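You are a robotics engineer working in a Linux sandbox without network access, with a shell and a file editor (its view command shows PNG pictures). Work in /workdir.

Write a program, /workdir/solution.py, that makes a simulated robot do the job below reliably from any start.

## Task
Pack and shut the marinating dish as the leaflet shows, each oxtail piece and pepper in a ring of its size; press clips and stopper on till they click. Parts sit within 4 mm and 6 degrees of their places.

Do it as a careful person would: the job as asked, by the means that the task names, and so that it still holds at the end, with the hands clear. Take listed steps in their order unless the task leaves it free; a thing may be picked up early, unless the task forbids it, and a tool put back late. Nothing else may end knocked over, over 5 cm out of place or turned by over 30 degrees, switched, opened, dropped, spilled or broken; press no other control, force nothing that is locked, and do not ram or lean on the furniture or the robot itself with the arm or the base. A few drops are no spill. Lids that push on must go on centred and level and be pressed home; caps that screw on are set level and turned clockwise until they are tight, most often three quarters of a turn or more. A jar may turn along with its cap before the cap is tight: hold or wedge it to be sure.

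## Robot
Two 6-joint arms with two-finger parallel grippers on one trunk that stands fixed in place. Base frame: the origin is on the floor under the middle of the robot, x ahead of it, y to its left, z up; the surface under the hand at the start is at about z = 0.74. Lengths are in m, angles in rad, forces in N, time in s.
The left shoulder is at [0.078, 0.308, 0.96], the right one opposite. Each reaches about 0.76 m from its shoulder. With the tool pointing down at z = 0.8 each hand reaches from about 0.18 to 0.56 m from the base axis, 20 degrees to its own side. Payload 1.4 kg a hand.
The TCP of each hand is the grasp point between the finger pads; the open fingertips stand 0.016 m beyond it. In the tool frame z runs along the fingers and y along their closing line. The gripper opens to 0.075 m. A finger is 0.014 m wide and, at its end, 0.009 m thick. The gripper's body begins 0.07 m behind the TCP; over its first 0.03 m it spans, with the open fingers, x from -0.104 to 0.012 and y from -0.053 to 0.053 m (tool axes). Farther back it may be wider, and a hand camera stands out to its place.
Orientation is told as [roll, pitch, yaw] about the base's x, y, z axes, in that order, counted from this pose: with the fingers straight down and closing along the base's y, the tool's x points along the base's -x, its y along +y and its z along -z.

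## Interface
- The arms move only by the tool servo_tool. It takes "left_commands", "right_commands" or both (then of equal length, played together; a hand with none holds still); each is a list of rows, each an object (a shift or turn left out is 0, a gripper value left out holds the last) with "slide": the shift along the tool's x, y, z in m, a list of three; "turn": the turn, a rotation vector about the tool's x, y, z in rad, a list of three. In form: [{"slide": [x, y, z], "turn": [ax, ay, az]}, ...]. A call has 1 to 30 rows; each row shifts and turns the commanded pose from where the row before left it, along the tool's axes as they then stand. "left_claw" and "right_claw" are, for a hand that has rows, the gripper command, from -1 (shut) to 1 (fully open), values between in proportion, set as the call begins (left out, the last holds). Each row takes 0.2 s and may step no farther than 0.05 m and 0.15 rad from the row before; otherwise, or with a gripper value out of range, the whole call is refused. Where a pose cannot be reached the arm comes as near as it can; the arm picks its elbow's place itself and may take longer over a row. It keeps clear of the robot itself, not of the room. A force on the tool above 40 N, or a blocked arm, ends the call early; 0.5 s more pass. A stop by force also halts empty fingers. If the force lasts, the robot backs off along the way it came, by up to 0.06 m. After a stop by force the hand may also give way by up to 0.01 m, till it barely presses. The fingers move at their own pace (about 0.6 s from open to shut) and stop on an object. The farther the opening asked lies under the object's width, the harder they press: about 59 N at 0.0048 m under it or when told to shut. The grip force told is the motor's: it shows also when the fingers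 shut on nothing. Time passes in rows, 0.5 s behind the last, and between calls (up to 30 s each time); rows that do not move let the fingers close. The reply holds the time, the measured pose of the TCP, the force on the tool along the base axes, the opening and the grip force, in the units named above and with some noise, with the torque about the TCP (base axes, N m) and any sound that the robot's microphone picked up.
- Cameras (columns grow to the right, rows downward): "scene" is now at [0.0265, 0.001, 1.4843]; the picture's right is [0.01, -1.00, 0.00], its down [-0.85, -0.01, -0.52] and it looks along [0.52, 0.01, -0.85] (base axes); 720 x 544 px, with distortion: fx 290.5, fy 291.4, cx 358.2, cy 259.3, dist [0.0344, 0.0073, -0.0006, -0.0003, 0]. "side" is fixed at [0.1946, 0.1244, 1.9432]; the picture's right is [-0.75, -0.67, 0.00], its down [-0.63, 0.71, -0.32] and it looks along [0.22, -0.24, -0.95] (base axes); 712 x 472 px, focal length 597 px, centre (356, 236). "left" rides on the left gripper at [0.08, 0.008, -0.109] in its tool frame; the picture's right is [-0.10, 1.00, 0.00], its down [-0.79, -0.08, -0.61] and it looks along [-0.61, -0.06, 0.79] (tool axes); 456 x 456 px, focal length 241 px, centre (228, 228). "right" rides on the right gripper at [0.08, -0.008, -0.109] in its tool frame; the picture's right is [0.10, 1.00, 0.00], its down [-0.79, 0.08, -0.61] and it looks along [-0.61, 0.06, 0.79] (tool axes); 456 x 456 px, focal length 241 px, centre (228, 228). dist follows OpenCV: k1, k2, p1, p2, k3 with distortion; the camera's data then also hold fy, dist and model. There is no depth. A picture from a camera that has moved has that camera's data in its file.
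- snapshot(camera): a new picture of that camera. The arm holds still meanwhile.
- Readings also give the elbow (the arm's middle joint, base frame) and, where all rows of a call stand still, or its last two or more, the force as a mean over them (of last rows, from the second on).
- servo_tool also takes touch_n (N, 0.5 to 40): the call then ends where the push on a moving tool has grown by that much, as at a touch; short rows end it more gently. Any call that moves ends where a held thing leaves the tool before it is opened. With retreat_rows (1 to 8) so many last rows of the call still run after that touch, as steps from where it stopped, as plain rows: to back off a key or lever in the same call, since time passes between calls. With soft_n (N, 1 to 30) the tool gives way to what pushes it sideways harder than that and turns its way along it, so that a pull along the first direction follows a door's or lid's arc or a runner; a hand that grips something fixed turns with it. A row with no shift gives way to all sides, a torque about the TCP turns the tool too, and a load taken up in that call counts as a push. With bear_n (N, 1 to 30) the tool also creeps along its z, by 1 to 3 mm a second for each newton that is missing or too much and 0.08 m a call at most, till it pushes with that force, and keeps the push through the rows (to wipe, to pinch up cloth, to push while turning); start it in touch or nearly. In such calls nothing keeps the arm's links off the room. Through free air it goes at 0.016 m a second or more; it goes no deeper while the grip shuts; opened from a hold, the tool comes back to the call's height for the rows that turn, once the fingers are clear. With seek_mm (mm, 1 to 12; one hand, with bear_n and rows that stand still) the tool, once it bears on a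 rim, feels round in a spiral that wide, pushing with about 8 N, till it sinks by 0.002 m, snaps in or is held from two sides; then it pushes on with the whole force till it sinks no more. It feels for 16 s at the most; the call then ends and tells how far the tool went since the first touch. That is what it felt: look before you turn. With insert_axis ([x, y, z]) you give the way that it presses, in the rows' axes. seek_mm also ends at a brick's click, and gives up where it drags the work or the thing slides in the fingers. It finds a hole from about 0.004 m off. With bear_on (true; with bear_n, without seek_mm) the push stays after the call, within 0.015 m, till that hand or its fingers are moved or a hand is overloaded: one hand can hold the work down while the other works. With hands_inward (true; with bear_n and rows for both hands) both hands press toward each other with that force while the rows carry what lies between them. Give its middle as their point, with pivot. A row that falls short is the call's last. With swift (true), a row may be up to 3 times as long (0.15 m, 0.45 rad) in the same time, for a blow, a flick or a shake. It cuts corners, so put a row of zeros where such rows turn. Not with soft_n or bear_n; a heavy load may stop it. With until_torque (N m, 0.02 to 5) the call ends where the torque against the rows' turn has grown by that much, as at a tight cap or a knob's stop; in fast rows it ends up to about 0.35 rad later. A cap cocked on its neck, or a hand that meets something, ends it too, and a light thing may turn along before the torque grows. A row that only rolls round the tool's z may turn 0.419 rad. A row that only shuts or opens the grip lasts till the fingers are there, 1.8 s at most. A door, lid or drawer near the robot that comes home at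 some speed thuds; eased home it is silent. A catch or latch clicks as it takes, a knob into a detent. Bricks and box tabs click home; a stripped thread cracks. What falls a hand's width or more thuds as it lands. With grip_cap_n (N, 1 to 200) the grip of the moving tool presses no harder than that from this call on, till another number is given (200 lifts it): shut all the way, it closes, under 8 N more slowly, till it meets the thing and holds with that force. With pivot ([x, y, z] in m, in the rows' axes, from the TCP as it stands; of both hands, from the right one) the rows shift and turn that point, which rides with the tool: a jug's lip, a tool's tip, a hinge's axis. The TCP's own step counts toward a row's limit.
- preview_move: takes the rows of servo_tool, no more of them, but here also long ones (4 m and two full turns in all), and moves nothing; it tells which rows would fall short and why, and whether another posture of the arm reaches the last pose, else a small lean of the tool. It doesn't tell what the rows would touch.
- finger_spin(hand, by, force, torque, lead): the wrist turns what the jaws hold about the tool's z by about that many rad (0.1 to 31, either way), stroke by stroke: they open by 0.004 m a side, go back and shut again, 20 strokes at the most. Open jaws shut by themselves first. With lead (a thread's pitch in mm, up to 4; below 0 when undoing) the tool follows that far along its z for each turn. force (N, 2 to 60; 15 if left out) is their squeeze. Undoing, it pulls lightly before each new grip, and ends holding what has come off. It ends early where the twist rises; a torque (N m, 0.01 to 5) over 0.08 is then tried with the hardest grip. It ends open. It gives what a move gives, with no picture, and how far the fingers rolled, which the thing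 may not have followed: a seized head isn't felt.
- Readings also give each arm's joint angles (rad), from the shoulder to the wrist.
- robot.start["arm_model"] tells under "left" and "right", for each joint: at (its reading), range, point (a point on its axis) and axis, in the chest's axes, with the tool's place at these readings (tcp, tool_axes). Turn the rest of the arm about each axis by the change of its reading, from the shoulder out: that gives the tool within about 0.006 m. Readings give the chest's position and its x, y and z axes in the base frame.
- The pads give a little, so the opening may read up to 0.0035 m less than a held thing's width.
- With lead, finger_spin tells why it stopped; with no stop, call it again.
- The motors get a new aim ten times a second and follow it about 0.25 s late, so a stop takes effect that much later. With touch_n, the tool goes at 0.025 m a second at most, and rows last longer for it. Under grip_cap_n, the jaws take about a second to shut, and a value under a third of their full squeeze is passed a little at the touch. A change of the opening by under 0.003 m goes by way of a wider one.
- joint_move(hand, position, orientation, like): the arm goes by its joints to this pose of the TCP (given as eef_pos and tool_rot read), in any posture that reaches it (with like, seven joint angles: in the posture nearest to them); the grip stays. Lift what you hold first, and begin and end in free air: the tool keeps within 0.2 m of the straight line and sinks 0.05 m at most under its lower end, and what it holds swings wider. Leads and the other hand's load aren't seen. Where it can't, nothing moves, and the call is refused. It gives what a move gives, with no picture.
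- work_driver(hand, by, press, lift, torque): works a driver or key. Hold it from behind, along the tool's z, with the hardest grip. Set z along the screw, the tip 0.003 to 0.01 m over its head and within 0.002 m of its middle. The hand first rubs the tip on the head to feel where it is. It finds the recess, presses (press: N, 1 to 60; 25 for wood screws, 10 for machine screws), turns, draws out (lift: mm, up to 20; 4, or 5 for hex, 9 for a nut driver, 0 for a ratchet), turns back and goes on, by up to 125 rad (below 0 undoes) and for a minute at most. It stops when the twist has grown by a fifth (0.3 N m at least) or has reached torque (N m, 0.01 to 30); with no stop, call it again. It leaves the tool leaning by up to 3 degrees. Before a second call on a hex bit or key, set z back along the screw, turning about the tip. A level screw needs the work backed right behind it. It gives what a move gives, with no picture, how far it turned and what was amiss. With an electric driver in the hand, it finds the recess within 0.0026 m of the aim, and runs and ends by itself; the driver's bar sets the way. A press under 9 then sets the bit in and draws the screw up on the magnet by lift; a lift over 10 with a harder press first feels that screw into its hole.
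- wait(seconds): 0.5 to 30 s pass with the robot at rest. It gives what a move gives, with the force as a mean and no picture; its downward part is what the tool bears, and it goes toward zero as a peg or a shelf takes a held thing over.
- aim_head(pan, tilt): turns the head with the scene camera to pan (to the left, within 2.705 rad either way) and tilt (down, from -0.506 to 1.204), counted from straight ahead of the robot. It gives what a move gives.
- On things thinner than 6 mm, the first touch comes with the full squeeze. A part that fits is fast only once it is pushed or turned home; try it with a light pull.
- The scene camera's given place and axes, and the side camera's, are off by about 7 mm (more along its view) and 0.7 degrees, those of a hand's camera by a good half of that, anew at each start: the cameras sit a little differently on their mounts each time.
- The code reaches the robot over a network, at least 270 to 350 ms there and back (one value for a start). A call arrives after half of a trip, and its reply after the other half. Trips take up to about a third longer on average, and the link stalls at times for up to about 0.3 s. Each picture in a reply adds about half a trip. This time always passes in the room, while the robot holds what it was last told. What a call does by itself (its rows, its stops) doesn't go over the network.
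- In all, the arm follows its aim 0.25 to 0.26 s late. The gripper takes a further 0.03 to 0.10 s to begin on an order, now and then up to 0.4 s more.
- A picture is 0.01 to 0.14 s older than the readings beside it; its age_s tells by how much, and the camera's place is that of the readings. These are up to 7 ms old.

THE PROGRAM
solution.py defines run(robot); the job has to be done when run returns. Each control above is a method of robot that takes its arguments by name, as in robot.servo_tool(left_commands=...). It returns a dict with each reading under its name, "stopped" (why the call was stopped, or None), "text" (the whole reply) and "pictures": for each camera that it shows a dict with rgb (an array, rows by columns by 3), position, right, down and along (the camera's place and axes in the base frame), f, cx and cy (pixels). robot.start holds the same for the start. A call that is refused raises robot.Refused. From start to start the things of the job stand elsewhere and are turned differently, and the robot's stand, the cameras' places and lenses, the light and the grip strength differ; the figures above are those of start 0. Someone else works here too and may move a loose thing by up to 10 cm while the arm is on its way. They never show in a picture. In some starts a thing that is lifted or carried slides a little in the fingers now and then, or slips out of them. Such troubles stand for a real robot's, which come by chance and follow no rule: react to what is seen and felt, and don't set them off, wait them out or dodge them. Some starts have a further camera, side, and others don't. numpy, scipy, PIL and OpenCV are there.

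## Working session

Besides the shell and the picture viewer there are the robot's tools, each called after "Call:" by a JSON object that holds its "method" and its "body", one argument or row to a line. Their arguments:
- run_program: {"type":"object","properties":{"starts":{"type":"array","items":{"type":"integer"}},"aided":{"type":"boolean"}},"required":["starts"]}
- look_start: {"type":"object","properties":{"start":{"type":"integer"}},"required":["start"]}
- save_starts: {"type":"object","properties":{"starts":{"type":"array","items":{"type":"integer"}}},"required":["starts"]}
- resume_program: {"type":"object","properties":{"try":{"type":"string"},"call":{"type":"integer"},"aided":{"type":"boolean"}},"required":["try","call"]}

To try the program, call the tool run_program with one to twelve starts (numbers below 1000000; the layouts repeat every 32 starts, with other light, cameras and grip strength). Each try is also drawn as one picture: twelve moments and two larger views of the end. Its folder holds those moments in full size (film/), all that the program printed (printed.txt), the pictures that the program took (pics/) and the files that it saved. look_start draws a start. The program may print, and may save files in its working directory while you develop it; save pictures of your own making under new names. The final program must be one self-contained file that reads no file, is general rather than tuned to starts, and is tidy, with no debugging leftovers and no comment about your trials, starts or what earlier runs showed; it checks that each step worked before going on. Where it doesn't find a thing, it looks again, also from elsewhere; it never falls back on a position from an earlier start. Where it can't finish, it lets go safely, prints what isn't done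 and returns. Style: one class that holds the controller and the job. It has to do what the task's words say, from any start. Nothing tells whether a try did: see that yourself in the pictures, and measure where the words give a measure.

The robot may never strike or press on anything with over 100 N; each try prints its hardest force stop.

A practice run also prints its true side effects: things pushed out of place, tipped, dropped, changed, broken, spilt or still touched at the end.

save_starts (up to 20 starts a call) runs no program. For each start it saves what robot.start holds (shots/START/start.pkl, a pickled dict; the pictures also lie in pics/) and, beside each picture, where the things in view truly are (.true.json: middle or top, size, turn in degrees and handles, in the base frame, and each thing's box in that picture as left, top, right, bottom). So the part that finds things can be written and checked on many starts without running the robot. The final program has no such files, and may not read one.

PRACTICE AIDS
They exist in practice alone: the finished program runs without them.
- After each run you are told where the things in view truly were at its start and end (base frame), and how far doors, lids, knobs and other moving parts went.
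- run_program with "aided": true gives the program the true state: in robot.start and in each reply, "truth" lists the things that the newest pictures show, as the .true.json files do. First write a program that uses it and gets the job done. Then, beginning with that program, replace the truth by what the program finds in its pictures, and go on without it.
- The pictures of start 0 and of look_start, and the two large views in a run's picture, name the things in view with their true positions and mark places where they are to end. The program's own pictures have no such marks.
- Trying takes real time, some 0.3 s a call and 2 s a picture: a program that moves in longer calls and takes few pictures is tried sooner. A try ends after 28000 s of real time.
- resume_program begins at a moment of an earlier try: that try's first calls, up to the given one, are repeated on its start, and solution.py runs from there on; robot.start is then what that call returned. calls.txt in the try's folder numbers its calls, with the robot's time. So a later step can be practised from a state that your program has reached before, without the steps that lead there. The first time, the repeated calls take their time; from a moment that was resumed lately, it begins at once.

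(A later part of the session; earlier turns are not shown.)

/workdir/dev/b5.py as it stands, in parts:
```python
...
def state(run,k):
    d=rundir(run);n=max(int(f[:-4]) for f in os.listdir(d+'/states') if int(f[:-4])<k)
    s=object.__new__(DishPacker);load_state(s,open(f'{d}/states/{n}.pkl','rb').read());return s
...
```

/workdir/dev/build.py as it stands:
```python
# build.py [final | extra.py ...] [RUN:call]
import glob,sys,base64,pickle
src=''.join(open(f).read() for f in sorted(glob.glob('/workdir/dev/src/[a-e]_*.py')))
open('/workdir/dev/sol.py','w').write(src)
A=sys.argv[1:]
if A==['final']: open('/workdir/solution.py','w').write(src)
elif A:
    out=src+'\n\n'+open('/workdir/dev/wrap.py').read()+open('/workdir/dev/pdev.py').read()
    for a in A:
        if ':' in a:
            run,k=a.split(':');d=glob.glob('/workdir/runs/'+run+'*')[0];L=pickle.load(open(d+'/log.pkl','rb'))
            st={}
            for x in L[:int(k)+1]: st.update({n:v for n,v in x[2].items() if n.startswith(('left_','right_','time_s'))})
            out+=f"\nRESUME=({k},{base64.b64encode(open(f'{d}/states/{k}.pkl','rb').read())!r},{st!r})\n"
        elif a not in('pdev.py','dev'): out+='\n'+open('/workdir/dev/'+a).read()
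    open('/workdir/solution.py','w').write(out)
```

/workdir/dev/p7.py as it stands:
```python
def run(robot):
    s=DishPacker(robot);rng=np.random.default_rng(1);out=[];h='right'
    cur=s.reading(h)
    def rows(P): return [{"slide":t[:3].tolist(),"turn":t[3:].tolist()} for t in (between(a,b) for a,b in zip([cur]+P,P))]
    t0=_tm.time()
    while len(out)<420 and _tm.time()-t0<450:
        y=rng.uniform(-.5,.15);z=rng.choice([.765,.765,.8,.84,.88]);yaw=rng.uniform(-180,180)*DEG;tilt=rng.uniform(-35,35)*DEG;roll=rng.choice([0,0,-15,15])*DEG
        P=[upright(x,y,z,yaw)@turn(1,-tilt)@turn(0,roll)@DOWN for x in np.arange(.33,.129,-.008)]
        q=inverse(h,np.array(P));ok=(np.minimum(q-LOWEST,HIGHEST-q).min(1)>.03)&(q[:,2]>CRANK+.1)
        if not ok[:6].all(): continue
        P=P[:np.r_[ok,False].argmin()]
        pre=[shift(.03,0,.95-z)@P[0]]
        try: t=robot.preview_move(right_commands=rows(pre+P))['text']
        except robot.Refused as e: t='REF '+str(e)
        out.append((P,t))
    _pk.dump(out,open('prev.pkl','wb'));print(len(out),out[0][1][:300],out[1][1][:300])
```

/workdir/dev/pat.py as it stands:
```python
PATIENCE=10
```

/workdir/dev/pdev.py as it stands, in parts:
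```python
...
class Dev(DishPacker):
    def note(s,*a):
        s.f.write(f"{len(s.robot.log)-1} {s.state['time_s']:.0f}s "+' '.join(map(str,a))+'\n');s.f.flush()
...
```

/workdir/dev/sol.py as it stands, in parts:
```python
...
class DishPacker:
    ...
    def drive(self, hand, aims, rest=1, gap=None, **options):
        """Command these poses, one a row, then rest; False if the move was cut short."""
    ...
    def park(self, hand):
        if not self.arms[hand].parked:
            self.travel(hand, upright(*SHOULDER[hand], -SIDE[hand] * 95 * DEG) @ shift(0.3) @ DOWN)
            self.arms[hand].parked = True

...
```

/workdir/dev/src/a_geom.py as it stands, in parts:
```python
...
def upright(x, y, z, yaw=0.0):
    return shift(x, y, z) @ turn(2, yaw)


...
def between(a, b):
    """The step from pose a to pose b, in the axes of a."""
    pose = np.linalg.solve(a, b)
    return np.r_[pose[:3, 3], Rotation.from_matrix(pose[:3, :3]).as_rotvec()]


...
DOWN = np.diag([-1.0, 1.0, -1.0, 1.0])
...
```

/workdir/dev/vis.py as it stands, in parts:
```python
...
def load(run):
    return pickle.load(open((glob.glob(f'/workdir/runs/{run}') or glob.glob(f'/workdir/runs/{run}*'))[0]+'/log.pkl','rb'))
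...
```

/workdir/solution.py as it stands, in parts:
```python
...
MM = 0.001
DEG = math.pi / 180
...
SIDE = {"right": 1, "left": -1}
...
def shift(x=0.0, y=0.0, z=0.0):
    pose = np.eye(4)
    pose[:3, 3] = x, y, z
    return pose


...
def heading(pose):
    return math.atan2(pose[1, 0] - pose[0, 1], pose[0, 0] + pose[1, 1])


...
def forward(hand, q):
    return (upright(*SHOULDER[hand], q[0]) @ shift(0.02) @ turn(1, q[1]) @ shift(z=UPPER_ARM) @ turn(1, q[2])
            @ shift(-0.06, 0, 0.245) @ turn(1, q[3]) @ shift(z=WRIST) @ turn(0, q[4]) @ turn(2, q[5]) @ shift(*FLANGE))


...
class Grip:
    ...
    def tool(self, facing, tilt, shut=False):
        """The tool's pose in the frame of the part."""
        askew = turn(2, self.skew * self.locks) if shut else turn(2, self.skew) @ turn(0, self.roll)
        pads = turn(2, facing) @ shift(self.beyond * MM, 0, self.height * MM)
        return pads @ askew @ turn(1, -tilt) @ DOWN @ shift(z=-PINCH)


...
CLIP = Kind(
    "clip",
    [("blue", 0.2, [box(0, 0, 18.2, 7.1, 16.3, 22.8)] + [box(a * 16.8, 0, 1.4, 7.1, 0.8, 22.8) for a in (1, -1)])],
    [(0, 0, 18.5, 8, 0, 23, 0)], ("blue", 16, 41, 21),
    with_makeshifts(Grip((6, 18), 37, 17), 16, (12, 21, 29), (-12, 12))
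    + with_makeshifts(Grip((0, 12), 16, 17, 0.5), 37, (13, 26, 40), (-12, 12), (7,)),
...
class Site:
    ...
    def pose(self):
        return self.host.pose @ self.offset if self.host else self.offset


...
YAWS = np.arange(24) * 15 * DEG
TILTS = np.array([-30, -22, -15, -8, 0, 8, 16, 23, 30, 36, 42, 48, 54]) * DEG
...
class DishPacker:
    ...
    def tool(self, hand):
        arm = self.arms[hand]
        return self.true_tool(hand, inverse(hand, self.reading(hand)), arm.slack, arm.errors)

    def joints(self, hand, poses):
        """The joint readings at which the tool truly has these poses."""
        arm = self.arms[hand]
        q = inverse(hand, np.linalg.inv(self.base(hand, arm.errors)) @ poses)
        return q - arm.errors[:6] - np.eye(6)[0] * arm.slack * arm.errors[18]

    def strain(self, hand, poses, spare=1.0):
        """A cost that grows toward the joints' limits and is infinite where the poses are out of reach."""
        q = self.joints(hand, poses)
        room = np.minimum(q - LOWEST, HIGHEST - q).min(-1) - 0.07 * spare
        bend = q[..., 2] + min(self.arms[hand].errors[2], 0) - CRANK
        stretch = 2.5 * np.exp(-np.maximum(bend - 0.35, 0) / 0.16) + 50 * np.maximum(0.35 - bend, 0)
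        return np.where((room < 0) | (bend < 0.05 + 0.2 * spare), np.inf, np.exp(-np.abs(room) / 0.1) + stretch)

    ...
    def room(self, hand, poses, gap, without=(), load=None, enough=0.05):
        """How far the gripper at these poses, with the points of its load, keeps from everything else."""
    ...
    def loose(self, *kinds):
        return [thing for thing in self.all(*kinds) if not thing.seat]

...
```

```bash
cd /workdir/runs; ls 041_start140; grep -n "SLIDE" 041_start140/notes.txt | cut -c1-200; sed -n '/no hand can/,$p' 041_start140/notes.txt | head -40 | cut -c1-260; for r in 041_*; do grep INSPECTED $r/notes.txt | tail -1 | cut -c1-220; done
```

```text
calls.txt
film
film.png
log.pkl
notes.txt
pics
printed.txt
solution.py
states
478:491 1245s PLAN lid [313.5 -262.8 792.0] right seat [313.0 -263.3 792.0] cost 14.1 w40 face 150 tilt 0 spin -180  SLIDE[-65.0 -37.5 0.0 0.0 0.0 0.0] cpu 32.9
544 1395s SETBACK no hand can bring the clip to its place
545 1395s survey 17 dish[7.7 -13.9 -0.0 -0.0] clip[3.9 -11.3 0.0 2.8] stop[9.2 -10.9 0.0 -34.9]
546 1395s survey 17 dish[7.7 -13.9 -0.0 -0.0] clip[3.9 -11.3 0.0 2.8] stop[9.2 -10.9 0.0 -34.9]
546 1395s PLAN clip [175.9 -158.3 740.0] right REST [276.0 -4.0 744.0] cost 15.4 w37 face 270 tilt -8 spin 75 skew 21 roll -12  cpu 3.4
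547 1416s   !!   right hand out of reach, approached as far as the arm can: row 19 (row 19: the arm would meet the robot's body; short by 0.01 m and 0.035 rad)
547 1416s SETBACK the right hand was stopped on its way
550 1422s survey 17 dish[7.7 -13.9 -0.0 -0.0] clip[3.9 -11.3 0.0 2.8] stop[9.2 -10.9 0.0 -34.9]
551 1422s survey 17 dish[7.7 -13.9 -0.0 -0.0] clip[3.9 -11.3 0.0 2.8] stop[9.2 -10.9 0.0 -34.9]
551 1422s PLAN clip [175.9 -158.3 740.0] right REST [276.0 -4.0 744.0] cost 17.9 w37 face 270 tilt -8 spin 75 skew 21 roll -12  cpu 3.8
552 1433s   !!   right hand out of reach, approached as far as the arm can: row 20 (row 20: the arm would meet the robot's body; short by 0.01 m and 0.035 rad)
552 1433s SETBACK the right hand was stopped on its way
555 1440s survey 17 dish[7.7 -13.9 -0.0 -0.0] clip[3.9 -11.3 0.0 2.8] stop[9.2 -10.9 0.0 -34.9]
556 1440s survey 17 dish[7.7 -13.9 -0.0 -0.0] clip[3.9 -11.3 0.0 2.8] stop[9.2 -10.9 0.0 -34.9]
556 1440s PLAN clip [175.9 -158.3 740.0] right REST [276.0 -4.0 744.0] cost 20.3 w37 face 270 tilt -8 spin 75 skew 21 roll -12  cpu 3.5
557 1451s   !!   right hand out of reach, approached as far as the arm can: row 20 (row 20: the arm would meet the robot's body; short by 0.01 m and 0.035 rad)
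557 1451s SETBACK the right hand was stopped on its way
560 1458s survey 17 dish[7.7 -13.9 -0.0 -0.0] clip[3.9 -11.3 0.0 2.8] stop[9.2 -10.9 0.0 -34.9]
561 1458s survey 17 dish[7.7 -13.9 -0.0 -0.0] clip[3.9 -11.3 0.0 2.8] stop[9.2 -10.9 0.0 -34.9]
561 1458s PLAN clip [175.9 -158.3 740.0] right REST [276.0 -4.0 744.0] cost 22.8 w37 face 270 tilt -8 spin 75 skew 21 roll -12  cpu 3.5
562 1469s   !!   right hand out of reach, approached as far as the arm can: row 20 (row 20: the arm would meet the robot's body; short by 0.01 m and 0.035 rad)
562 1469s SETBACK the right hand was stopped on its way
563 1470s   !!   right hand out of reach, approached as far as the arm can: row 3 (row 3: the arm would meet the robot's body; short by 0.013 m and 0.0 rad)
565 1475s survey 17 dish[7.7 -13.9 -0.0 -0.0] clip[3.9 -11.3 0.0 2.8] stop[9.2 -10.9 0.0 -34.9]
566 1475s survey 17 dish[7.7 -13.9 -0.0 -0.0] clip[3.9 -11.3 0.0 2.8] stop[9.2 -10.9 0.0 -34.9]
566 1475s PLAN clip [175.9 -158.3 740.0] right REST [276.0 -4.0 744.0] cost 25.2 w37 face 270 tilt -8 spin 75 skew 21 roll -12  cpu 3.7
567 1486s   !!   right hand out of reach, approached as far as the arm can: row 20 (row 20: the arm would meet the robot's body; short by 0.01 m and 0.035 rad)
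567 1486s SETBACK the right hand was stopped on its way
568 1488s   !!   right hand out of reach, approached as far as the arm can: row 2 (row 2: the arm would meet the robot's body; short by 0.006 m and 0.0 rad)
570 1492s survey 17 dish[7.7 -13.9 -0.0 -0.0] clip[3.9 -11.3 0.0 2.8] stop[9.2 -10.9 0.0 -34.9]
571 1492s survey 17 dish[7.7 -13.9 -0.0 -0.0] clip[3.9 -11.3 0.0 2.8] stop[9.2 -10.9 0.0 -34.9]
571 1492s PLAN clip [175.9 -158.3 740.0] right REST [276.0 -4.0 744.0] cost 27.7 w37 face 270 tilt -8 spin 75 skew 21 roll -12  cpu 4.5
572 1504s   !!   right hand out of reach, approached as far as the arm can: row 19 (row 19: the arm would meet the robot's body; short by 0.01 m and 0.035 rad)
572 1504s SETBACK the right hand was stopped on its way
575 1511s survey 17 dish[7.7 -13.9 -0.0 -0.0] clip[3.9 -11.3 0.0 2.8] stop[9.2 -10.9 0.0 -34.9]
576 1511s survey 17 dish[7.7 -13.9 -0.0 -0.0] clip[3.9 -11.3 0.0 2.8] stop[9.2 -10.9 0.0 -34.9]
576 1511s PLAN clip [175.9 -158.3 740.0] right REST [276.0 -4.0 744.0] cost 30.1 w37 face 270 tilt -8 spin 75 skew 21 roll -12  cpu 4.4
577 1522s   !!   right hand out of reach, approached as far as the arm can: row 20 (row 20: the arm would meet the robot's body; short by 0.009 m and 0.035 rad)
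577 1522s SETBACK the right hand was stopped on its way
578 1524s   !!   right hand out of reach, approached as far as the arm can: row 2 (row 2: the arm would meet the robot's body; short by 0.004 m and 0.0 rad)
580 1528s survey 17 dish[7.7 -13.9 -0.0 -0.0] clip[3.9 -11.3 0.0 2.8] stop[9.2 -10.9 0.0 -34.9]
495 1254s  INSPECTED True est [-0.2 -0.4 0.6] rack[-0.0 1.0 -0.0] la0.7/0.5 la1.7/0.7 la1.4/0.5 la1.5/0.8 sm0.5/1.1 sm0.5/1.1 sc1.3/0.3 sc2.0/2.4
458 1229s  INSPECTED True est [1.4 0.3 -0.1] rack[-1.9 -1.1 0.0] la0.8/1.6 la3.1/0.9 la0.6/2.5 la2.2/1.2 sm1.4/0.9 sm3.1/0.9 sc2.6/0.5 sc2.7/1.8
590 1611s  INSPECTED True est [-0.9 -1.1 0.1] rack[1.0 -1.0 1.0] la1.3/3.1 la1.7/1.5 la0.8/2.4 la0.5/3.0 sm1.2/2.4 sm1.1/2.0 sc2.0/2.4 sc1.0/2.4
580 1556s  INSPECTED True est [0.8 -1.2 0.2] rack[-1.0 1.0 0.0] la1.4/2.0 la1.0/2.2 la1.0/1.0 la2.2/1.0 sm1.0/1.0 sm1.4/2.0 sc1.4/0.0 sc1.4/2.0
400 1032s  INSPECTED True est [1.3 -0.6 0.2] rack[-2.0 1.0 0.0] la1.0/1.4 la1.0/2.0 la1.4/3.0 la1.0/1.4 sm1.0/2.8 sm0.0/2.2 sc1.0/1.4 sc2.8/3.0
597 1629s  INSPECTED True est [1.1 1.4 0.5] rack[-1.0 -1.0 0.0] la0.0/1.4 la2.2/2.2 la1.4/2.0 la2.0/1.4 sm0.0/1.4 sm1.4/0.0 sc2.2/1.0 sc1.4/0.0
```

```bash
cd /workdir/dev; cat > /tmp/a.py <<'E'
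from b5 import *
s=state('041_start140',547);s.daring=0
th=s.loose(CLIP)[0];print(th.pose[:3,3],heading(th.pose)/DEG)
T=s.things
out=[]
for hand in SIDE:
  for gi,g in enumerate(th.kind.grips):
    P=th.pose@g.tool(YAWS[list(g.turns)][:,None],TILTS[None])
    a=s.strain(hand,P)+s.strain(hand,shift(z=.045)@P,.6)
    for i,j in np.argwhere(np.isfinite(a)):
        s.things=T;r=s.room(hand,P[i,j][None],(g.width+g.spare)*MM,[th],enough=.02)[0]
        s.things=[];r2=s.room(hand,P[i,j][None],(g.width+g.spare)*MM,[th],enough=.02)[0]
        if r2>-.012 and (not g.plain or not g.beyond):
            q=s.joints(hand,np.array([shift(z=.045)@P[i,j],P[i,j]]))
            out.append(dict(hand=hand,r=r*1e3,r2=r2*1e3,w=g.width,skew=round(g.skew/DEG),roll=round(g.roll/DEG),face=g.turns[i]*15,tilt=round(TILTS[j]/DEG),a=a[i,j],gap=(g.width+g.spare)*MM,aims=[forward(hand,x).round(5).tolist() for x in q]))
print(len(out),[sum(o['r2']>x for o in out) for x in (-8,-5,-3,0)],[sum(o['r']>x for o in out) for x in (-12,-8,-5,-3,0)])
pickle.dump(out,open('/tmp/c12.pkl','wb'))
import collections;print(collections.Counter((o['hand'],o['w'],o['face']) for o in out))
E
PYTHONPATH=.:$PYTHONPATH timeout 500 python /tmp/a.py; grep -l preview_move *.py ../runs/*/solution.py | head; grep -h "preview" ../runs/00*/calls.txt | head -3 | cut -c1-400
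```

```text
[ 0.176 -0.158  0.74 ] 74.83414934385192
114 [np.int64(86), np.int64(59), np.int64(46), np.int64(21)] [np.int64(114), np.int64(70), np.int64(42), np.int64(18), np.int64(0)]
Counter({('right', 37, 270): 74, ('left', 37, 270): 38, ('right', 16, 0): 2})
p2.py
p3.py
p7.py
../runs/005_start0/solution.py
../runs/011_start21/solution.py
../runs/012_start21/solution.py
../runs/016_start0/solution.py
13 13.1 s preview_move
```

```bash
cd /workdir/dev; grep -n "preview" -B6 -A8 p7.py | cut -c1-220 | head -50; head -c 900 ../runs/016_start0/printed.txt
```

```text
7-        y=rng.uniform(-.5,.15);z=rng.choice([.765,.765,.8,.84,.88]);yaw=rng.uniform(-180,180)*DEG;tilt=rng.uniform(-35,35)*DEG;roll=rng.choice([0,0,-15,15])*DEG
8-        P=[upright(x,y,z,yaw)@turn(1,-tilt)@turn(0,roll)@DOWN for x in np.arange(.33,.129,-.008)]
9-        q=inverse(h,np.array(P));ok=(np.minimum(q-LOWEST,HIGHEST-q).min(1)>.03)&(q[:,2]>CRANK+.1)
10-        if not ok[:6].all(): continue
11-        P=P[:np.r_[ok,False].argmin()]
12-        pre=[shift(.03,0,.95-z)@P[0]]
13:        try: t=robot.preview_move(right_commands=rows(pre+P))['text']
14-        except robot.Refused as e: t='REF '+str(e)
15-        out.append((P,t))
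16-    _pk.dump(out,open('prev.pkl','wb'));print(len(out),out[0][1][:300],out[1][1][:300])
420 right hand would fall short: row 18, 19, 20, 21, 22, 23, 24, 25, 26, 27 (row 18: the arm would meet the robot's body; short by 0.005 m and 0.0 rad; no clear posture reaches the last pose from here) right hand would fall short: row 15, 16, 17, 18, 19, 20, 21, 22, 23, 24, 25, 26, 27 (row 15: the arm would meet the robot's body; short by 0.005 m and 0.0 rad; no clear posture reaches the last pose from here)
```

```bash
cd /workdir/dev; python - <<'E'
import pickle
C=pickle.load(open('/tmp/c12.pkl','rb'))
C=[{k:(float(v) if hasattr(v,'dtype') else v) for k,v in c.items()} for c in C]
open('p20.py','w').write('CAND='+repr(C)+'''
def _probe(s):
    for h in SIDE: s.park(h)
    for h in SIDE: s.drive(h,[],4,gap=.05)
    for c in CAND:
        h=c['hand'];a,b=map(np.array,c['aims']);P=[s.arms[h].aim,upright(.35,-.3*SIDE[h],.97,-.5*SIDE[h])@DOWN,shift(.1,0,.1)@a,shift(z=.05)@a,a,b]
        rows=[{"slide":t[:3].tolist(),"turn":t[3:].tolist()} for t in (between(x,y) for x,y in zip(P,P[1:]))]
        t=s.robot.preview_move(**{h+'_commands':rows})['text']
        s.note(h,c['w'],c['face'],'skew',c['skew'],'roll',c['roll'],'tilt',c['tilt'],'r %.1f %.1f a %.1f'%(c['r'],c['r2'],c['a']),t[:160])
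Dev.probe=_probe
''')
E
python build.py p20.py
```

```text
(no output)
```

Call:
{"method": "run_program", "body": {
  "starts": [140],
  "aided": true
}}

```text
start 140: the program ran to its end; ended at 58 s after 118 calls; force stops 0; side effects: none; picture: runs/042_start140/film.png
truly, at the start (base frame, m): marinating dish middle [0.305, -0.25, 0.77], turned -90.0 degrees; marinating rack middle [0.449, 0.05, 0.761], turned -90.0 degrees; large curried oxtail piece middle [0.304, 0.125, 0.761], turned -70.0 degrees; large curried oxtail piece middle [0.304, 0.05, 0.761], turned -3.0 degrees; large curried oxtail piece middle [0.233, -0.004, 0.761], turned 13.0 degrees; large curried oxtail piece middle [0.471, 0.231, 0.757], turned -88.0 degrees; small curried oxtail piece middle [0.347, 0.23, 0.757], turned -172.0 degrees; small curried oxtail piece middle [0.304, -0.026, 0.761], turned -3.0 degrees; scotch bonnet pepper middle [0.43, -0.224, 0.756], turned 152.0 degrees; scotch bonnet pepper middle [0.498, -0.125, 0.756], turned 99.0 degrees; marinating lid middle [0.332, -0.623, 0.757], turned 84.0 degrees; lid clip middle [0.172, -0.147, 0.751], turned 162.0 degrees; lid clip middle [0.471, -0.446, 0.751], turned 121.0 degrees; lid clip middle [0.435, -0.282, 0.751], turned -78.0 degrees; lid clip middle [0.245, -0.432, 0.751], turned -112.0 degrees; vent stopper middle [0.45, -0.175, 0.752], turned -170.0 degrees
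truly, at the end (base frame, m): marinating dish middle [0.305, -0.25, 0.77], turned -90.0 degrees; marinating rack middle [0.449, 0.05, 0.761], turned -90.0 degrees; large curried oxtail piece middle [0.304, 0.125, 0.761], turned -70.0 degrees; large curried oxtail piece middle [0.304, 0.05, 0.761], turned -3.0 degrees; large curried oxtail piece middle [0.233, -0.004, 0.761], turned 13.0 degrees; large curried oxtail piece middle [0.471, 0.231, 0.757], turned -88.0 degrees; small curried oxtail piece middle [0.347, 0.23, 0.757], turned -172.0 degrees; small curried oxtail piece middle [0.304, -0.026, 0.761], turned -3.0 degrees; scotch bonnet pepper middle [0.43, -0.224, 0.756], turned 152.0 degrees; scotch bonnet pepper middle [0.498, -0.125, 0.756], turned 99.0 degrees; marinating lid middle [0.332, -0.623, 0.757], turned 84.0 degrees; lid clip middle [0.172, -0.147, 0.751], turned 162.0 degrees; lid clip middle [0.471, -0.446, 0.751], turned 121.0 degrees; lid clip middle [0.435, -0.282, 0.751], turned -78.0 degrees; lid clip middle [0.245, -0.432, 0.751], turned -112.0 degrees; vent stopper middle [0.45, -0.175, 0.752], turned -170.0 degrees
```

```bash
cd /workdir/runs; grep -c . 042*/notes.txt; grep -v "fall short" 042*/notes.txt | cut -c1-130 | head -40; echo; grep "fall short" 042*/notes.txt | sed 's/hand would fall short//;s/the arm would meet the robot.s body/BODY/' | cut -c5-130 | awk 'NR%3==0' | head -40
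```

```text
115
118 14s END

s right 37 270 skew 0 roll 0 tilt -15 r -4.4 -1.4 a 0.0 right : row 3, 4, 5 (row 3: BODY; short by 0.017 m and 0.0 rad; no cle
4s right 37 270 skew 0 roll -12 tilt -22 r -3.2 -3.1 a 0.0 right : row 3, 4, 5 (row 3: BODY; short by 0.016 m and 0.0 rad; no 
4s right 37 270 skew 0 roll -12 tilt 0 r -9.2 -9.2 a 0.0 right : row 3, 4, 5 (row 3: BODY; short by 0.017 m and 0.0 rad; no cl
4s right 37 270 skew 0 roll 12 tilt -15 r -3.0 -0.2 a 0.1 right : row 3, 4, 5 (row 3: BODY; short by 0.016 m and 0.0 rad; no c
4s right 37 270 skew 12 roll 0 tilt -22 r -4.9 0.6 a 0.0 right : row 3, 4, 5 (row 3: BODY; short by 0.012 m and 0.0 rad; anoth
4s right 37 270 skew 12 roll 0 tilt 0 r -4.5 -4.1 a 0.0 right : row 3, 4, 5 (row 3: BODY; short by 0.011 m and 0.0 rad; no cle
4s right 37 270 skew 12 roll -12 tilt -15 r -3.0 0.4 a 0.0 right : row 3, 4, 5 (row 3: BODY; short by 0.013 m and 0.0 rad; no 
4s right 37 270 skew 12 roll 12 tilt -30 r -7.4 -7.1 a 0.0 right : row 3, 4, 5 (row 3: BODY; short by 0.013 m and 0.0 rad; ano
4s right 37 270 skew 12 roll 12 tilt -8 r -2.4 0.8 a 0.1 right : row 3, 4, 5 (row 3: BODY; short by 0.009 m and 0.0 rad; no cl
4s right 37 270 skew 21 roll 0 tilt -22 r -8.7 0.5 a 0.0 right : row 3, 4, 5 (row 3: BODY; short by 0.013 m and 0.0 rad; anoth
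4s right 37 270 skew 21 roll 0 tilt 0 r -4.1 -4.1 a 0.0 right : row 3, 4, 5 (row 3: BODY; short by 0.013 m and 0.0 rad; no cle
4s right 37 270 skew 21 roll -12 tilt -15 r -2.7 0.4 a 0.0 right : row 3, 4, 5 (row 3: BODY; short by 0.014 m and 0.0 rad; no 
4s right 37 270 skew 21 roll 12 tilt -30 r -9.9 -7.2 a 0.0 right : row 3, 4, 5 (row 3: BODY; short by 0.011 m and 0.0 rad; ano
4s right 37 270 skew 21 roll 12 tilt -8 r -2.4 0.8 a 0.0 right : row 3, 4, 5 (row 3: BODY; short by 0.009 m and 0.0 rad; no cl
4s right 37 270 skew 29 roll 0 tilt -30 r -7.6 -2.7 a 0.0 right : row 3, 4, 5 (row 3: BODY; short by 0.019 m and 0.0 rad; anot
4s right 37 270 skew 29 roll 0 tilt -8 r -2.8 -2.8 a 0.0 right : row 3, 4, 5 (row 3: BODY; short by 0.017 m and 0.0 rad; no cl
4s right 37 270 skew 29 roll -12 tilt -22 r -2.8 -2.8 a 0.0 right : row 3, 4, 5 (row 3: BODY; short by 0.019 m and 0.0 rad; no
4s right 37 270 skew 29 roll 12 tilt -30 r -8.6 -7.2 a 0.0 right : row 3, 4, 5 (row 3: BODY; short by 0.014 m and 0.0 rad; ano
4s right 37 270 skew 29 roll 12 tilt -8 r -5.4 -0.3 a 0.0 right : row 3, 4, 5 (row 3: BODY; short by 0.011 m and 0.0 rad; no c
4s right 37 270 skew -12 roll 0 tilt -22 r -8.5 -7.0 a 0.0 right : row 3, 4, 5 (row 3: BODY; short by 0.023 m and 0.0 rad; no 
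4s right 37 270 skew -12 roll -12 tilt -22 r -8.3 -8.3 a 0.0 right : row 3, 4, 5 (row 3: BODY; short by 0.017 m and 0.0 rad; n
4s right 37 270 skew -12 roll 12 tilt -30 r -9.5 -7.1 a 0.0 right : row 3, 4, 5 (row 3: BODY; short by 0.023 m and 0.0 rad; no
4s right 37 270 skew -21 roll 0 tilt -30 r -10.6 -10.6 a 0.0 right : row 3, 4, 5 (row 3: BODY; short by 0.025 m and 0.0 rad; n
4s right 37 270 skew -21 roll -12 tilt -22 r -11.8 -11.6 a 0.0 right : row 3, 4, 5 (row 3: BODY; short by 0.02 m and 0.0 rad; 
4s right 16 0 skew -40 roll 12 tilt -15 r -11.7 -11.7 a 0.0 right : row 3, 4, 5 (row 3: BODY; short by 0.018 m and 0.0 rad; no
4s left 37 270 skew 0 roll -12 tilt -30 r -11.1 -11.1 a 6.5 left : row 2, 3, 4, 5 (row 2: joint 4 at its end (1 is at the shou
4s left 37 270 skew 0 roll -12 tilt -8 r -9.5 -9.5 a 0.1 left : row 2, 3, 4, 5 (row 2: joint 4 at its end (1 is at the shoulde
4s left 37 270 skew 12 roll 0 tilt -8 r -4.2 -4.2 a 0.3 left : row 2, 3, 4, 5 (row 2: joint 4 at its end (1 is at the shoulder
4s left 37 270 skew 12 roll -12 tilt -22 r -4.4 -3.7 a 0.1 left : row 2, 3, 4, 5 (row 2: joint 4 at its end (1 is at the shoul
4s left 37 270 skew 12 roll -12 tilt 0 r -9.8 -9.8 a 0.0 left : row 3, 4, 5 (row 3: BODY; short by 0.009 m and 0.0 rad; no cle
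4s left 37 270 skew 21 roll 0 tilt -15 r -5.3 -0.0 a 0.2 left : row 2, 3, 4, 5 (row 2: joint 4 at its end (1 is at the shoulde
14s left 37 270 skew 21 roll -12 tilt -30 r -7.2 -7.2 a 0.1 left : row 2, 3, 4, 5 (row 2: joint 4 at its end (1 is at the shou
14s left 37 270 skew 21 roll -12 tilt -8 r -1.2 -1.2 a 0.0 left : row 3, 4, 5 (row 3: BODY; short by 0.014 m and 0.0 rad; no c
14s left 37 270 skew 29 roll 0 tilt -30 r -7.6 -7.0 a 0.2 left : row 2, 3, 4, 5 (row 2: joint 4 at its end (1 is at the should
14s left 37 270 skew 29 roll 0 tilt -8 r -7.2 -7.2 a 0.1 left : row 2, 3, 4, 5 (row 2: joint 4 at its end (1 is at the shoulde
14s left 37 270 skew 29 roll -12 tilt -15 r -4.1 -4.1 a 0.0 left : row 3, 4, 5 (row 3: BODY; short by 0.02 m and 0.0 rad; no c
14s left 37 270 skew 29 roll 12 tilt -22 r -11.8 -6.7 a 3.7 left : row 2, 3, 4, 5 (row 2: joint 4 at its end (1 is at the shou
14s left 37 270 skew 29 roll 12 tilt 0 r -11.5 -11.5 a 3.0 left : row 2, 3, 4, 5 (row 2: joint 4 at its end (1 is at the shoul
```

```bash
cd /workdir/dev; python build.py pat.py
```

```text
(no output)
```

Call:
{"method": "run_program", "body": {
  "starts": [97,98,100,104,106,107,108,109],
  "aided": true
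}}

```text
start 97: the program ran to its end; ended at 1680 s after 661 calls; force stops 0; side effects: none; picture: runs/043_start97/film.png
truly, at the start (base frame, m): marinating dish middle [0.408, -0.2, 0.77], turned -90.0 degrees; marinating rack middle [0.549, 0.1, 0.761], turned -90.0 degrees; large curried oxtail piece middle [0.392, 0.174, 0.761], turned -70.0 degrees; large curried oxtail piece middle [0.392, 0.099, 0.761], turned -3.0 degrees; large curried oxtail piece middle [0.322, 0.068, 0.761], turned 4.0 degrees; large curried oxtail piece middle [0.478, 0.292, 0.757], turned -95.0 degrees; small curried oxtail piece middle [0.398, 0.302, 0.757], turned 13.0 degrees; small curried oxtail piece middle [0.392, 0.023, 0.761], turned -3.0 degrees; scotch bonnet pepper middle [0.286, -0.146, 0.756], turned 50.0 degrees; scotch bonnet pepper middle [0.553, -0.158, 0.756], turned -100.0 degrees; marinating lid middle [0.409, -0.56, 0.757], turned 92.0 degrees; lid clip middle [0.561, -0.081, 0.751], turned -46.0 degrees; lid clip middle [0.53, -0.237, 0.751], turned -69.0 degrees; lid clip middle [0.611, -0.195, 0.751], turned -107.0 degrees; lid clip middle [0.536, -0.323, 0.751], turned 11.0 degrees; vent stopper middle [0.604, -0.345, 0.752], turned 51.0 degrees
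truly, at the end (base frame, m): marinating dish middle [0.409, -0.201, 0.77], turned -90.0 degrees; marinating rack middle [0.409, -0.201, 0.767], turned -91.0 degrees; large curried oxtail piece middle [0.369, -0.277, 0.77], turned 146.0 degrees; large curried oxtail piece middle [0.447, -0.125, 0.77], turned -101.0 degrees; large curried oxtail piece middle [0.446, -0.277, 0.77], turned -163.0 degrees; large curried oxtail piece middle [0.37, -0.124, 0.77], turned 65.0 degrees; small curried oxtail piece middle [0.366, -0.201, 0.77], turned -10.0 degrees; small curried oxtail piece middle [0.453, -0.201, 0.77], turned 27.0 degrees; scotch bonnet pepper middle [0.409, -0.237, 0.769], turned -17.0 degrees; scotch bonnet pepper middle [0.409, -0.165, 0.769], turned 92.0 degrees; marinating lid middle [0.409, -0.2, 0.81], turned 90.0 degrees; lid clip middle [0.372, -0.062, 0.799], turned 90.0 degrees; lid clip middle [0.445, -0.34, 0.799], turned -90.0 degrees; lid clip middle [0.369, -0.34, 0.799], turned -91.0 degrees; lid clip middle [0.448, -0.062, 0.799], turned 90.0 degrees; vent stopper middle [0.409, -0.2, 0.828], turned -142.0 degrees
The dish is packed and shut.

start 98: the program ran to its end; ended at 1365 s after 543 calls; force stops 0; side effects: none; picture: runs/043_start98/film.png
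truly, at the start (base frame, m): marinating dish middle [0.355, -0.15, 0.77], turned -90.0 degrees; marinating rack middle [0.5, 0.141, 0.761], turned -90.0 degrees; large curried oxtail piece middle [0.478, 0.339, 0.757], turned -71.0 degrees; large curried oxtail piece middle [0.344, 0.139, 0.761], turned -7.0 degrees; large curried oxtail piece middle [0.271, 0.069, 0.761], turned 60.0 degrees; large curried oxtail piece middle [0.392, 0.359, 0.757], turned 179.0 degrees; small curried oxtail piece middle [0.272, 0.146, 0.761], turned -74.0 degrees; small curried oxtail piece middle [0.339, 0.064, 0.761], turned -7.0 degrees; scotch bonnet pepper middle [0.561, -0.179, 0.756], turned 148.0 degrees; scotch bonnet pepper middle [0.564, -0.06, 0.756], turned 12.0 degrees; marinating lid middle [0.39, -0.519, 0.757], turned -17.0 degrees; lid clip middle [0.516, -0.363, 0.751], turned 4.0 degrees; lid clip middle [0.238, -0.129, 0.751], turned -100.0 degrees; lid clip middle [0.443, -0.349, 0.751], turned 141.0 degrees; lid clip middle [0.485, -0.057, 0.751], turned 123.0 degrees; vent stopper middle [0.534, -0.113, 0.752], turned 74.0 degrees
truly, at the end (base frame, m): marinating dish middle [0.382, -0.15, 0.77], turned -90.0 degrees; marinating rack middle [0.381, -0.15, 0.767], turned -90.0 degrees; large curried oxtail piece middle [0.344, -0.075, 0.77], turned -144.0 degrees; large curried oxtail piece middle [0.42, -0.227, 0.77], turned -169.0 degrees; large curried oxtail piece middle [0.343, -0.227, 0.77], turned 141.0 degrees; large curried oxtail piece middle [0.418, -0.074, 0.77], turned -53.0 degrees; small curried oxtail piece middle [0.337, -0.152, 0.77], turned -56.0 degrees; small curried oxtail piece middle [0.426, -0.149, 0.77], turned 29.0 degrees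; scotch bonnet pepper middle [0.38, -0.112, 0.769], turned 132.0 degrees; scotch bonnet pepper middle [0.382, -0.185, 0.769], turned -37.0 degrees; marinating lid middle [0.382, -0.15, 0.81], turned -90.0 degrees; lid clip middle [0.344, -0.289, 0.799], turned -90.0 degrees; lid clip middle [0.419, -0.011, 0.799], turned -90.0 degrees; lid clip middle [0.343, -0.011, 0.799], turned -90.0 degrees; lid clip middle [0.42, -0.289, 0.799], turned 90.0 degrees; vent stopper middle [0.382, -0.15, 0.828], turned -101.0 degrees
The dish is packed and shut.

start 100: the program ran to its end; ended at 1437 s after 577 calls; force stops 0; side effects: none; picture: runs/043_start100/film.png
truly, at the start (base frame, m): marinating dish middle [0.405, -0.239, 0.77], turned -89.0 degrees; marinating rack middle [0.552, 0.066, 0.761], turned -93.0 degrees; large curried oxtail piece middle [0.404, 0.125, 0.761], turned -70.0 degrees; large curried oxtail piece middle [0.404, 0.05, 0.761], turned -3.0 degrees; large curried oxtail piece middle [0.336, -0.025, 0.761], turned 64.0 degrees; large curried oxtail piece middle [0.336, 0.125, 0.761], turned 131.0 degrees; small curried oxtail piece middle [0.414, 0.209, 0.757], turned -132.0 degrees; small curried oxtail piece middle [0.404, -0.026, 0.761], turned -3.0 degrees; scotch bonnet pepper middle [0.53, -0.106, 0.756], turned 160.0 degrees; scotch bonnet pepper middle [0.577, -0.173, 0.756], turned -14.0 degrees; marinating lid middle [0.502, -0.595, 0.757], turned -96.0 degrees; lid clip middle [0.533, -0.301, 0.751], turned -70.0 degrees; lid clip middle [0.366, -0.455, 0.751], turned 154.0 degrees; lid clip middle [0.545, -0.239, 0.751], turned -73.0 degrees; lid clip middle [0.586, -0.367, 0.751], turned 102.0 degrees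; vent stopper middle [0.534, -0.378, 0.752], turned 63.0 degrees
truly, at the end (base frame, m): marinating dish middle [0.406, -0.24, 0.77], turned -89.0 degrees; marinating rack middle [0.406, -0.24, 0.767], turned -89.0 degrees; large curried oxtail piece middle [0.369, -0.318, 0.77], turned 115.0 degrees; large curried oxtail piece middle [0.445, -0.315, 0.77], turned -160.0 degrees; large curried oxtail piece middle [0.366, -0.164, 0.77], turned -115.0 degrees; large curried oxtail piece middle [0.442, -0.163, 0.77], turned 35.0 degrees; small curried oxtail piece middle [0.45, -0.239, 0.77], turned -108.0 degrees; small curried oxtail piece middle [0.362, -0.241, 0.77], turned 46.0 degrees; scotch bonnet pepper middle [0.406, -0.203, 0.769], turned -25.0 degrees; scotch bonnet pepper middle [0.407, -0.276, 0.769], turned 169.0 degrees; marinating lid middle [0.406, -0.24, 0.81], turned -89.0 degrees; lid clip middle [0.37, -0.379, 0.799], turned -89.0 degrees; lid clip middle [0.366, -0.101, 0.799], turned -89.0 degrees; lid clip middle [0.442, -0.1, 0.799], turned 91.0 degrees; lid clip middle [0.446, -0.378, 0.799], turned -89.0 degrees; vent stopper middle [0.406, -0.24, 0.828], turned 97.0 degrees
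The dish is packed and shut.

start 104: the program ran to its end; ended at 1689 s after 674 calls; force stops 0; side effects: none; picture: runs/043_start104/film.png
truly, at the start (base frame, m): marinating dish middle [0.433, -0.197, 0.77], turned -83.0 degrees; marinating rack middle [0.599, 0.1, 0.761], turned -90.0 degrees; large curried oxtail piece middle [0.468, 0.097, 0.761], turned 13.0 degrees; large curried oxtail piece middle [0.393, 0.284, 0.757], turned 160.0 degrees; large curried oxtail piece middle [0.386, 0.025, 0.761], turned 64.0 degrees; large curried oxtail piece middle [0.386, 0.175, 0.761], turned 131.0 degrees; small curried oxtail piece middle [0.382, 0.101, 0.761], turned -70.0 degrees; small curried oxtail piece middle [0.454, 0.024, 0.761], turned -3.0 degrees; scotch bonnet pepper middle [0.586, -0.067, 0.756], turned 141.0 degrees; scotch bonnet pepper middle [0.631, -0.169, 0.756], turned -41.0 degrees; marinating lid middle [0.643, -0.537, 0.757], turned -180.0 degrees; lid clip middle [0.474, -0.41, 0.751], turned -41.0 degrees; lid clip middle [0.568, -0.252, 0.751], turned -81.0 degrees; lid clip middle [0.563, -0.323, 0.751], turned 2.0 degrees; lid clip middle [0.672, -0.321, 0.751], turned -171.0 degrees; vent stopper middle [0.66, -0.07, 0.752], turned -159.0 degrees
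truly, at the end (base frame, m): marinating dish middle [0.434, -0.196, 0.77], turned -83.0 degrees; marinating rack middle [0.434, -0.196, 0.767], turned -83.0 degrees; large curried oxtail piece middle [0.462, -0.117, 0.77], turned 22.0 degrees; large curried oxtail piece middle [0.388, -0.125, 0.77], turned -94.0 degrees; large curried oxtail piece middle [0.405, -0.276, 0.77], turned -20.0 degrees; large curried oxtail piece middle [0.481, -0.267, 0.77], turned -154.0 degrees; small curried oxtail piece middle [0.392, -0.201, 0.77], turned -67.0 degrees; small curried oxtail piece middle [0.479, -0.191, 0.77], turned 26.0 degrees; scotch bonnet pepper middle [0.439, -0.232, 0.769], turned 50.0 degrees; scotch bonnet pepper middle [0.43, -0.16, 0.769], turned 40.0 degrees; marinating lid middle [0.435, -0.196, 0.81], turned -83.0 degrees; lid clip middle [0.488, -0.33, 0.799], turned -84.0 degrees; lid clip middle [0.38, -0.063, 0.799], turned 96.0 degrees; lid clip middle [0.413, -0.339, 0.799], turned -83.0 degrees; lid clip middle [0.456, -0.054, 0.799], turned -83.0 degrees; vent stopper middle [0.435, -0.196, 0.828], turned -117.0 degrees
The dish is packed and shut.

start 106: the program ran to its end; ended at 1669 s after 675 calls; force stops 0; side effects: none; picture: runs/043_start106/film.png
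truly, at the start (base frame, m): marinating dish middle [0.405, -0.25, 0.77], turned -90.0 degrees; marinating rack middle [0.67, 0.1, 0.761], turned -153.0 degrees; large curried oxtail piece middle [0.42, 0.05, 0.761], turned 15.0 degrees; large curried oxtail piece middle [0.456, 0.247, 0.757], turned -14.0 degrees; large curried oxtail piece middle [0.336, -0.025, 0.761], turned 64.0 degrees; large curried oxtail piece middle [0.336, 0.125, 0.761], turned 131.0 degrees; small curried oxtail piece middle [0.332, 0.051, 0.761], turned -70.0 degrees; small curried oxtail piece middle [0.28, -0.161, 0.757], turned -165.0 degrees; scotch bonnet pepper middle [0.539, -0.091, 0.756], turned 25.0 degrees; scotch bonnet pepper middle [0.602, -0.055, 0.756], turned 65.0 degrees; marinating lid middle [0.464, -0.628, 0.757], turned 121.0 degrees; lid clip middle [0.596, -0.39, 0.751], turned -11.0 degrees; lid clip middle [0.545, -0.187, 0.751], turned 47.0 degrees; lid clip middle [0.6, -0.21, 0.751], turned -103.0 degrees; lid clip middle [0.533, -0.408, 0.751], turned -74.0 degrees; vent stopper middle [0.568, -0.306, 0.752], turned -144.0 degrees
truly, at the end (base frame, m): marinating dish middle [0.407, -0.25, 0.77], turned -90.0 degrees; marinating rack middle [0.408, -0.25, 0.767], turned -90.0 degrees; large curried oxtail piece middle [0.368, -0.327, 0.77], turned 123.0 degrees; large curried oxtail piece middle [0.446, -0.173, 0.77], turned 16.0 degrees; large curried oxtail piece middle [0.369, -0.173, 0.77], turned -121.0 degrees; large curried oxtail piece middle [0.445, -0.327, 0.77], turned -162.0 degrees; small curried oxtail piece middle [0.453, -0.25, 0.77], turned -75.0 degrees; small curried oxtail piece middle [0.364, -0.25, 0.77], turned 51.0 degrees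; scotch bonnet pepper middle [0.409, -0.287, 0.769], turned -18.0 degrees; scotch bonnet pepper middle [0.408, -0.212, 0.769], turned -97.0 degrees; marinating lid middle [0.407, -0.249, 0.81], turned -90.0 degrees; lid clip middle [0.445, -0.111, 0.799], turned 90.0 degrees; lid clip middle [0.369, -0.389, 0.799], turned -90.0 degrees; lid clip middle [0.369, -0.111, 0.799], turned 90.0 degrees; lid clip middle [0.445, -0.389, 0.799], turned -90.0 degrees; vent stopper middle [0.407, -0.249, 0.828], turned 36.0 degrees
The dish is packed and shut.

start 107: the program ran to its end; ended at 1400 s after 552 calls; force stops 0; side effects: none; picture: runs/043_start107/film.png
truly, at the start (base frame, m): marinating dish middle [0.355, -0.1, 0.77], turned -90.0 degrees; marinating rack middle [0.526, 0.239, 0.761], turned -92.0 degrees; large curried oxtail piece middle [0.361, 0.276, 0.761], turned -69.0 degrees; large curried oxtail piece middle [0.373, 0.405, 0.757], turned 177.0 degrees; large curried oxtail piece middle [0.287, 0.14, 0.761], turned 105.0 degrees; large curried oxtail piece middle [0.289, 0.23, 0.761], turned -1.0 degrees; small curried oxtail piece middle [0.218, 0.013, 0.757], turned 164.0 degrees; small curried oxtail piece middle [0.364, 0.126, 0.761], turned -2.0 degrees; scotch bonnet pepper middle [0.539, 0.034, 0.756], turned -65.0 degrees; scotch bonnet pepper middle [0.507, -0.069, 0.756], turned 67.0 degrees; marinating lid middle [0.396, -0.476, 0.757], turned -98.0 degrees; lid clip middle [0.514, -0.215, 0.751], turned -179.0 degrees; lid clip middle [0.487, -0.158, 0.751], turned -92.0 degrees; lid clip middle [0.566, -0.197, 0.751], turned 146.0 degrees; lid clip middle [0.41, -0.28, 0.751], turned 98.0 degrees;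 vent stopper middle [0.544, -0.148, 0.752], turned 170.0 degrees
truly, at the end (base frame, m): marinating dish middle [0.355, -0.1, 0.77], turned -90.0 degrees; marinating rack middle [0.356, -0.102, 0.767], turned -90.0 degrees; large curried oxtail piece middle [0.316, -0.179, 0.77], turned 114.0 degrees; large curried oxtail piece middle [0.393, -0.026, 0.77], turned -63.0 degrees; large curried oxtail piece middle [0.393, -0.176, 0.77], turned 63.0 degrees; large curried oxtail piece middle [0.316, -0.025, 0.77], turned 54.0 degrees; small curried oxtail piece middle [0.4, -0.102, 0.77], turned 75.0 degrees; small curried oxtail piece middle [0.312, -0.1, 0.77], turned 32.0 degrees; scotch bonnet pepper middle [0.357, -0.067, 0.769], turned -120.0 degrees; scotch bonnet pepper middle [0.356, -0.137, 0.769], turned 94.0 degrees; marinating lid middle [0.355, -0.1, 0.81], turned 90.0 degrees; lid clip middle [0.317, 0.039, 0.799], turned -90.0 degrees; lid clip middle [0.317, -0.239, 0.799], turned 90.0 degrees; lid clip middle [0.393, 0.039, 0.799], turned 90.0 degrees; lid clip middle [0.393, -0.239, 0.799], turned 90.0 degrees; vent stopper middle [0.355, -0.1, 0.828], turned 19.0 degrees
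The dish is packed and shut.

start 108: the program ran to its end; ended at 1506 s after 594 calls; force stops 0; side effects: none; picture: runs/043_start108/film.png
truly, at the start (base frame, m): marinating dish middle [0.305, -0.25, 0.77], turned -90.0 degrees; marinating rack middle [0.449, 0.05, 0.761], turned -90.0 degrees; large curried oxtail piece middle [0.304, 0.125, 0.761], turned -70.0 degrees; large curried oxtail piece middle [0.304, 0.05, 0.761], turned -3.0 degrees; large curried oxtail piece middle [0.233, -0.004, 0.761], turned 13.0 degrees; large curried oxtail piece middle [0.471, 0.231, 0.757], turned -88.0 degrees; small curried oxtail piece middle [0.347, 0.23, 0.757], turned -172.0 degrees; small curried oxtail piece middle [0.304, -0.026, 0.761], turned -3.0 degrees; scotch bonnet pepper middle [0.43, -0.224, 0.756], turned 152.0 degrees; scotch bonnet pepper middle [0.498, -0.125, 0.756], turned 99.0 degrees; marinating lid middle [0.332, -0.623, 0.757], turned 84.0 degrees; lid clip middle [0.172, -0.146, 0.751], turned 162.0 degrees; lid clip middle [0.471, -0.446, 0.751], turned 121.0 degrees; lid clip middle [0.435, -0.282, 0.751], turned -78.0 degrees; lid clip middle [0.245, -0.432, 0.751], turned -112.0 degrees; vent stopper middle [0.45, -0.174, 0.752], turned -170.0 degrees
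truly, at the end (base frame, m): marinating dish middle [0.343, -0.316, 0.77], turned -87.0 degrees; marinating rack middle [0.343, -0.314, 0.767], turned -87.0 degrees; large curried oxtail piece middle [0.305, -0.391, 0.77], turned 139.0 degrees; large curried oxtail piece middle [0.382, -0.389, 0.77], turned 21.0 degrees; large curried oxtail piece middle [0.3, -0.238, 0.77], turned -39.0 degrees; large curried oxtail piece middle [0.374, -0.235, 0.77], turned 24.0 degrees; small curried oxtail piece middle [0.387, -0.31, 0.77], turned 71.0 degrees; small curried oxtail piece middle [0.299, -0.315, 0.77], turned 60.0 degrees; scotch bonnet pepper middle [0.344, -0.351, 0.769], turned 122.0 degrees; scotch bonnet pepper middle [0.341, -0.277, 0.769], turned 27.0 degrees; marinating lid middle [0.344, -0.316, 0.81], turned 93.0 degrees; lid clip middle [0.313, -0.457, 0.799], turned 93.0 degrees; lid clip middle [0.389, -0.452, 0.799], turned -87.0 degrees; lid clip middle [0.298, -0.179, 0.799], turned 93.0 degrees; vent stopper middle [0.45, -0.174, 0.752], turned -170.0 degrees; sifter middle [0.285, 0.45, 0.744], turned -90.0 degrees
Setback: the right hand met something on its way down
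Setback: no hand can bring the clip to its place
Setback: the right hand was stopped on its way
Setback: the left hand was stopped on its way
Setback: the right hand was stopped on its way
Setback: the left hand was stopped on its way
Setback: the right hand was stopped on its way
Setback: the left hand was stopped on its way
Setback: the right hand was stopped on its way
Setback: the left hand was stopped on its way
Not done: 1 x clip, 1 x stopper

start 109: the program ran to its end; ended at 1499 s after 608 calls; force stops 0; side effects: none; picture: runs/043_start109/film.png
truly, at the start (base frame, m): marinating dish middle [0.354, -0.221, 0.77], turned -91.0 degrees; marinating rack middle [0.507, 0.127, 0.761], turned -91.0 degrees; large curried oxtail piece middle [0.298, 0.285, 0.757], turned -85.0 degrees; large curried oxtail piece middle [0.354, 0.082, 0.761], turned -1.0 degrees; large curried oxtail piece middle [0.289, 0.005, 0.761], turned 66.0 degrees; large curried oxtail piece middle [0.339, 0.158, 0.761], turned -85.0 degrees; small curried oxtail piece middle [0.423, 0.29, 0.757], turned 159.0 degrees; small curried oxtail piece middle [0.357, 0.006, 0.761], turned -1.0 degrees; scotch bonnet pepper middle [0.491, -0.236, 0.756], turned -56.0 degrees; scotch bonnet pepper middle [0.504, -0.064, 0.756], turned -133.0 degrees; marinating lid middle [0.339, -0.573, 0.757], turned 9.0 degrees; lid clip middle [0.563, -0.201, 0.751], turned -9.0 degrees; lid clip middle [0.439, -0.423, 0.751], turned 16.0 degrees; lid clip middle [0.237, -0.121, 0.751], turned -15.0 degrees; lid clip middle [0.529, -0.385, 0.751], turned 148.0 degrees; vent stopper middle [0.557, -0.105, 0.752], turned 165.0 degrees
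truly, at the end (base frame, m): marinating dish middle [0.355, -0.221, 0.77], turned -91.0 degrees; marinating rack middle [0.355, -0.221, 0.767], turned -91.0 degrees; large curried oxtail piece middle [0.393, -0.146, 0.77], turned -146.0 degrees; large curried oxtail piece middle [0.39, -0.299, 0.77], turned 17.0 degrees; large curried oxtail piece middle [0.318, -0.143, 0.77], turned 63.0 degrees; large curried oxtail piece middle [0.315, -0.297, 0.77], turned 126.0 degrees; small curried oxtail piece middle [0.312, -0.22, 0.77], turned 75.0 degrees; small curried oxtail piece middle [0.4, -0.222, 0.77], turned 29.0 degrees; scotch bonnet pepper middle [0.356, -0.184, 0.769], turned 74.0 degrees; scotch bonnet pepper middle [0.355, -0.257, 0.769], turned 40.0 degrees; marinating lid middle [0.356, -0.221, 0.81], turned -91.0 degrees; lid clip middle [0.39, -0.361, 0.799], turned -90.0 degrees; lid clip middle [0.397, -0.083, 0.799], turned 89.0 degrees; lid clip middle [0.314, -0.359, 0.799], turned 89.0 degrees; lid clip middle [0.321, -0.081, 0.799], turned -91.0 degrees; vent stopper middle [0.356, -0.221, 0.828], turned -177.0 degrees
Setback: the fingers have not got the clip
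Setback: the right hand met something on its way down
The dish is packed and shut.
```

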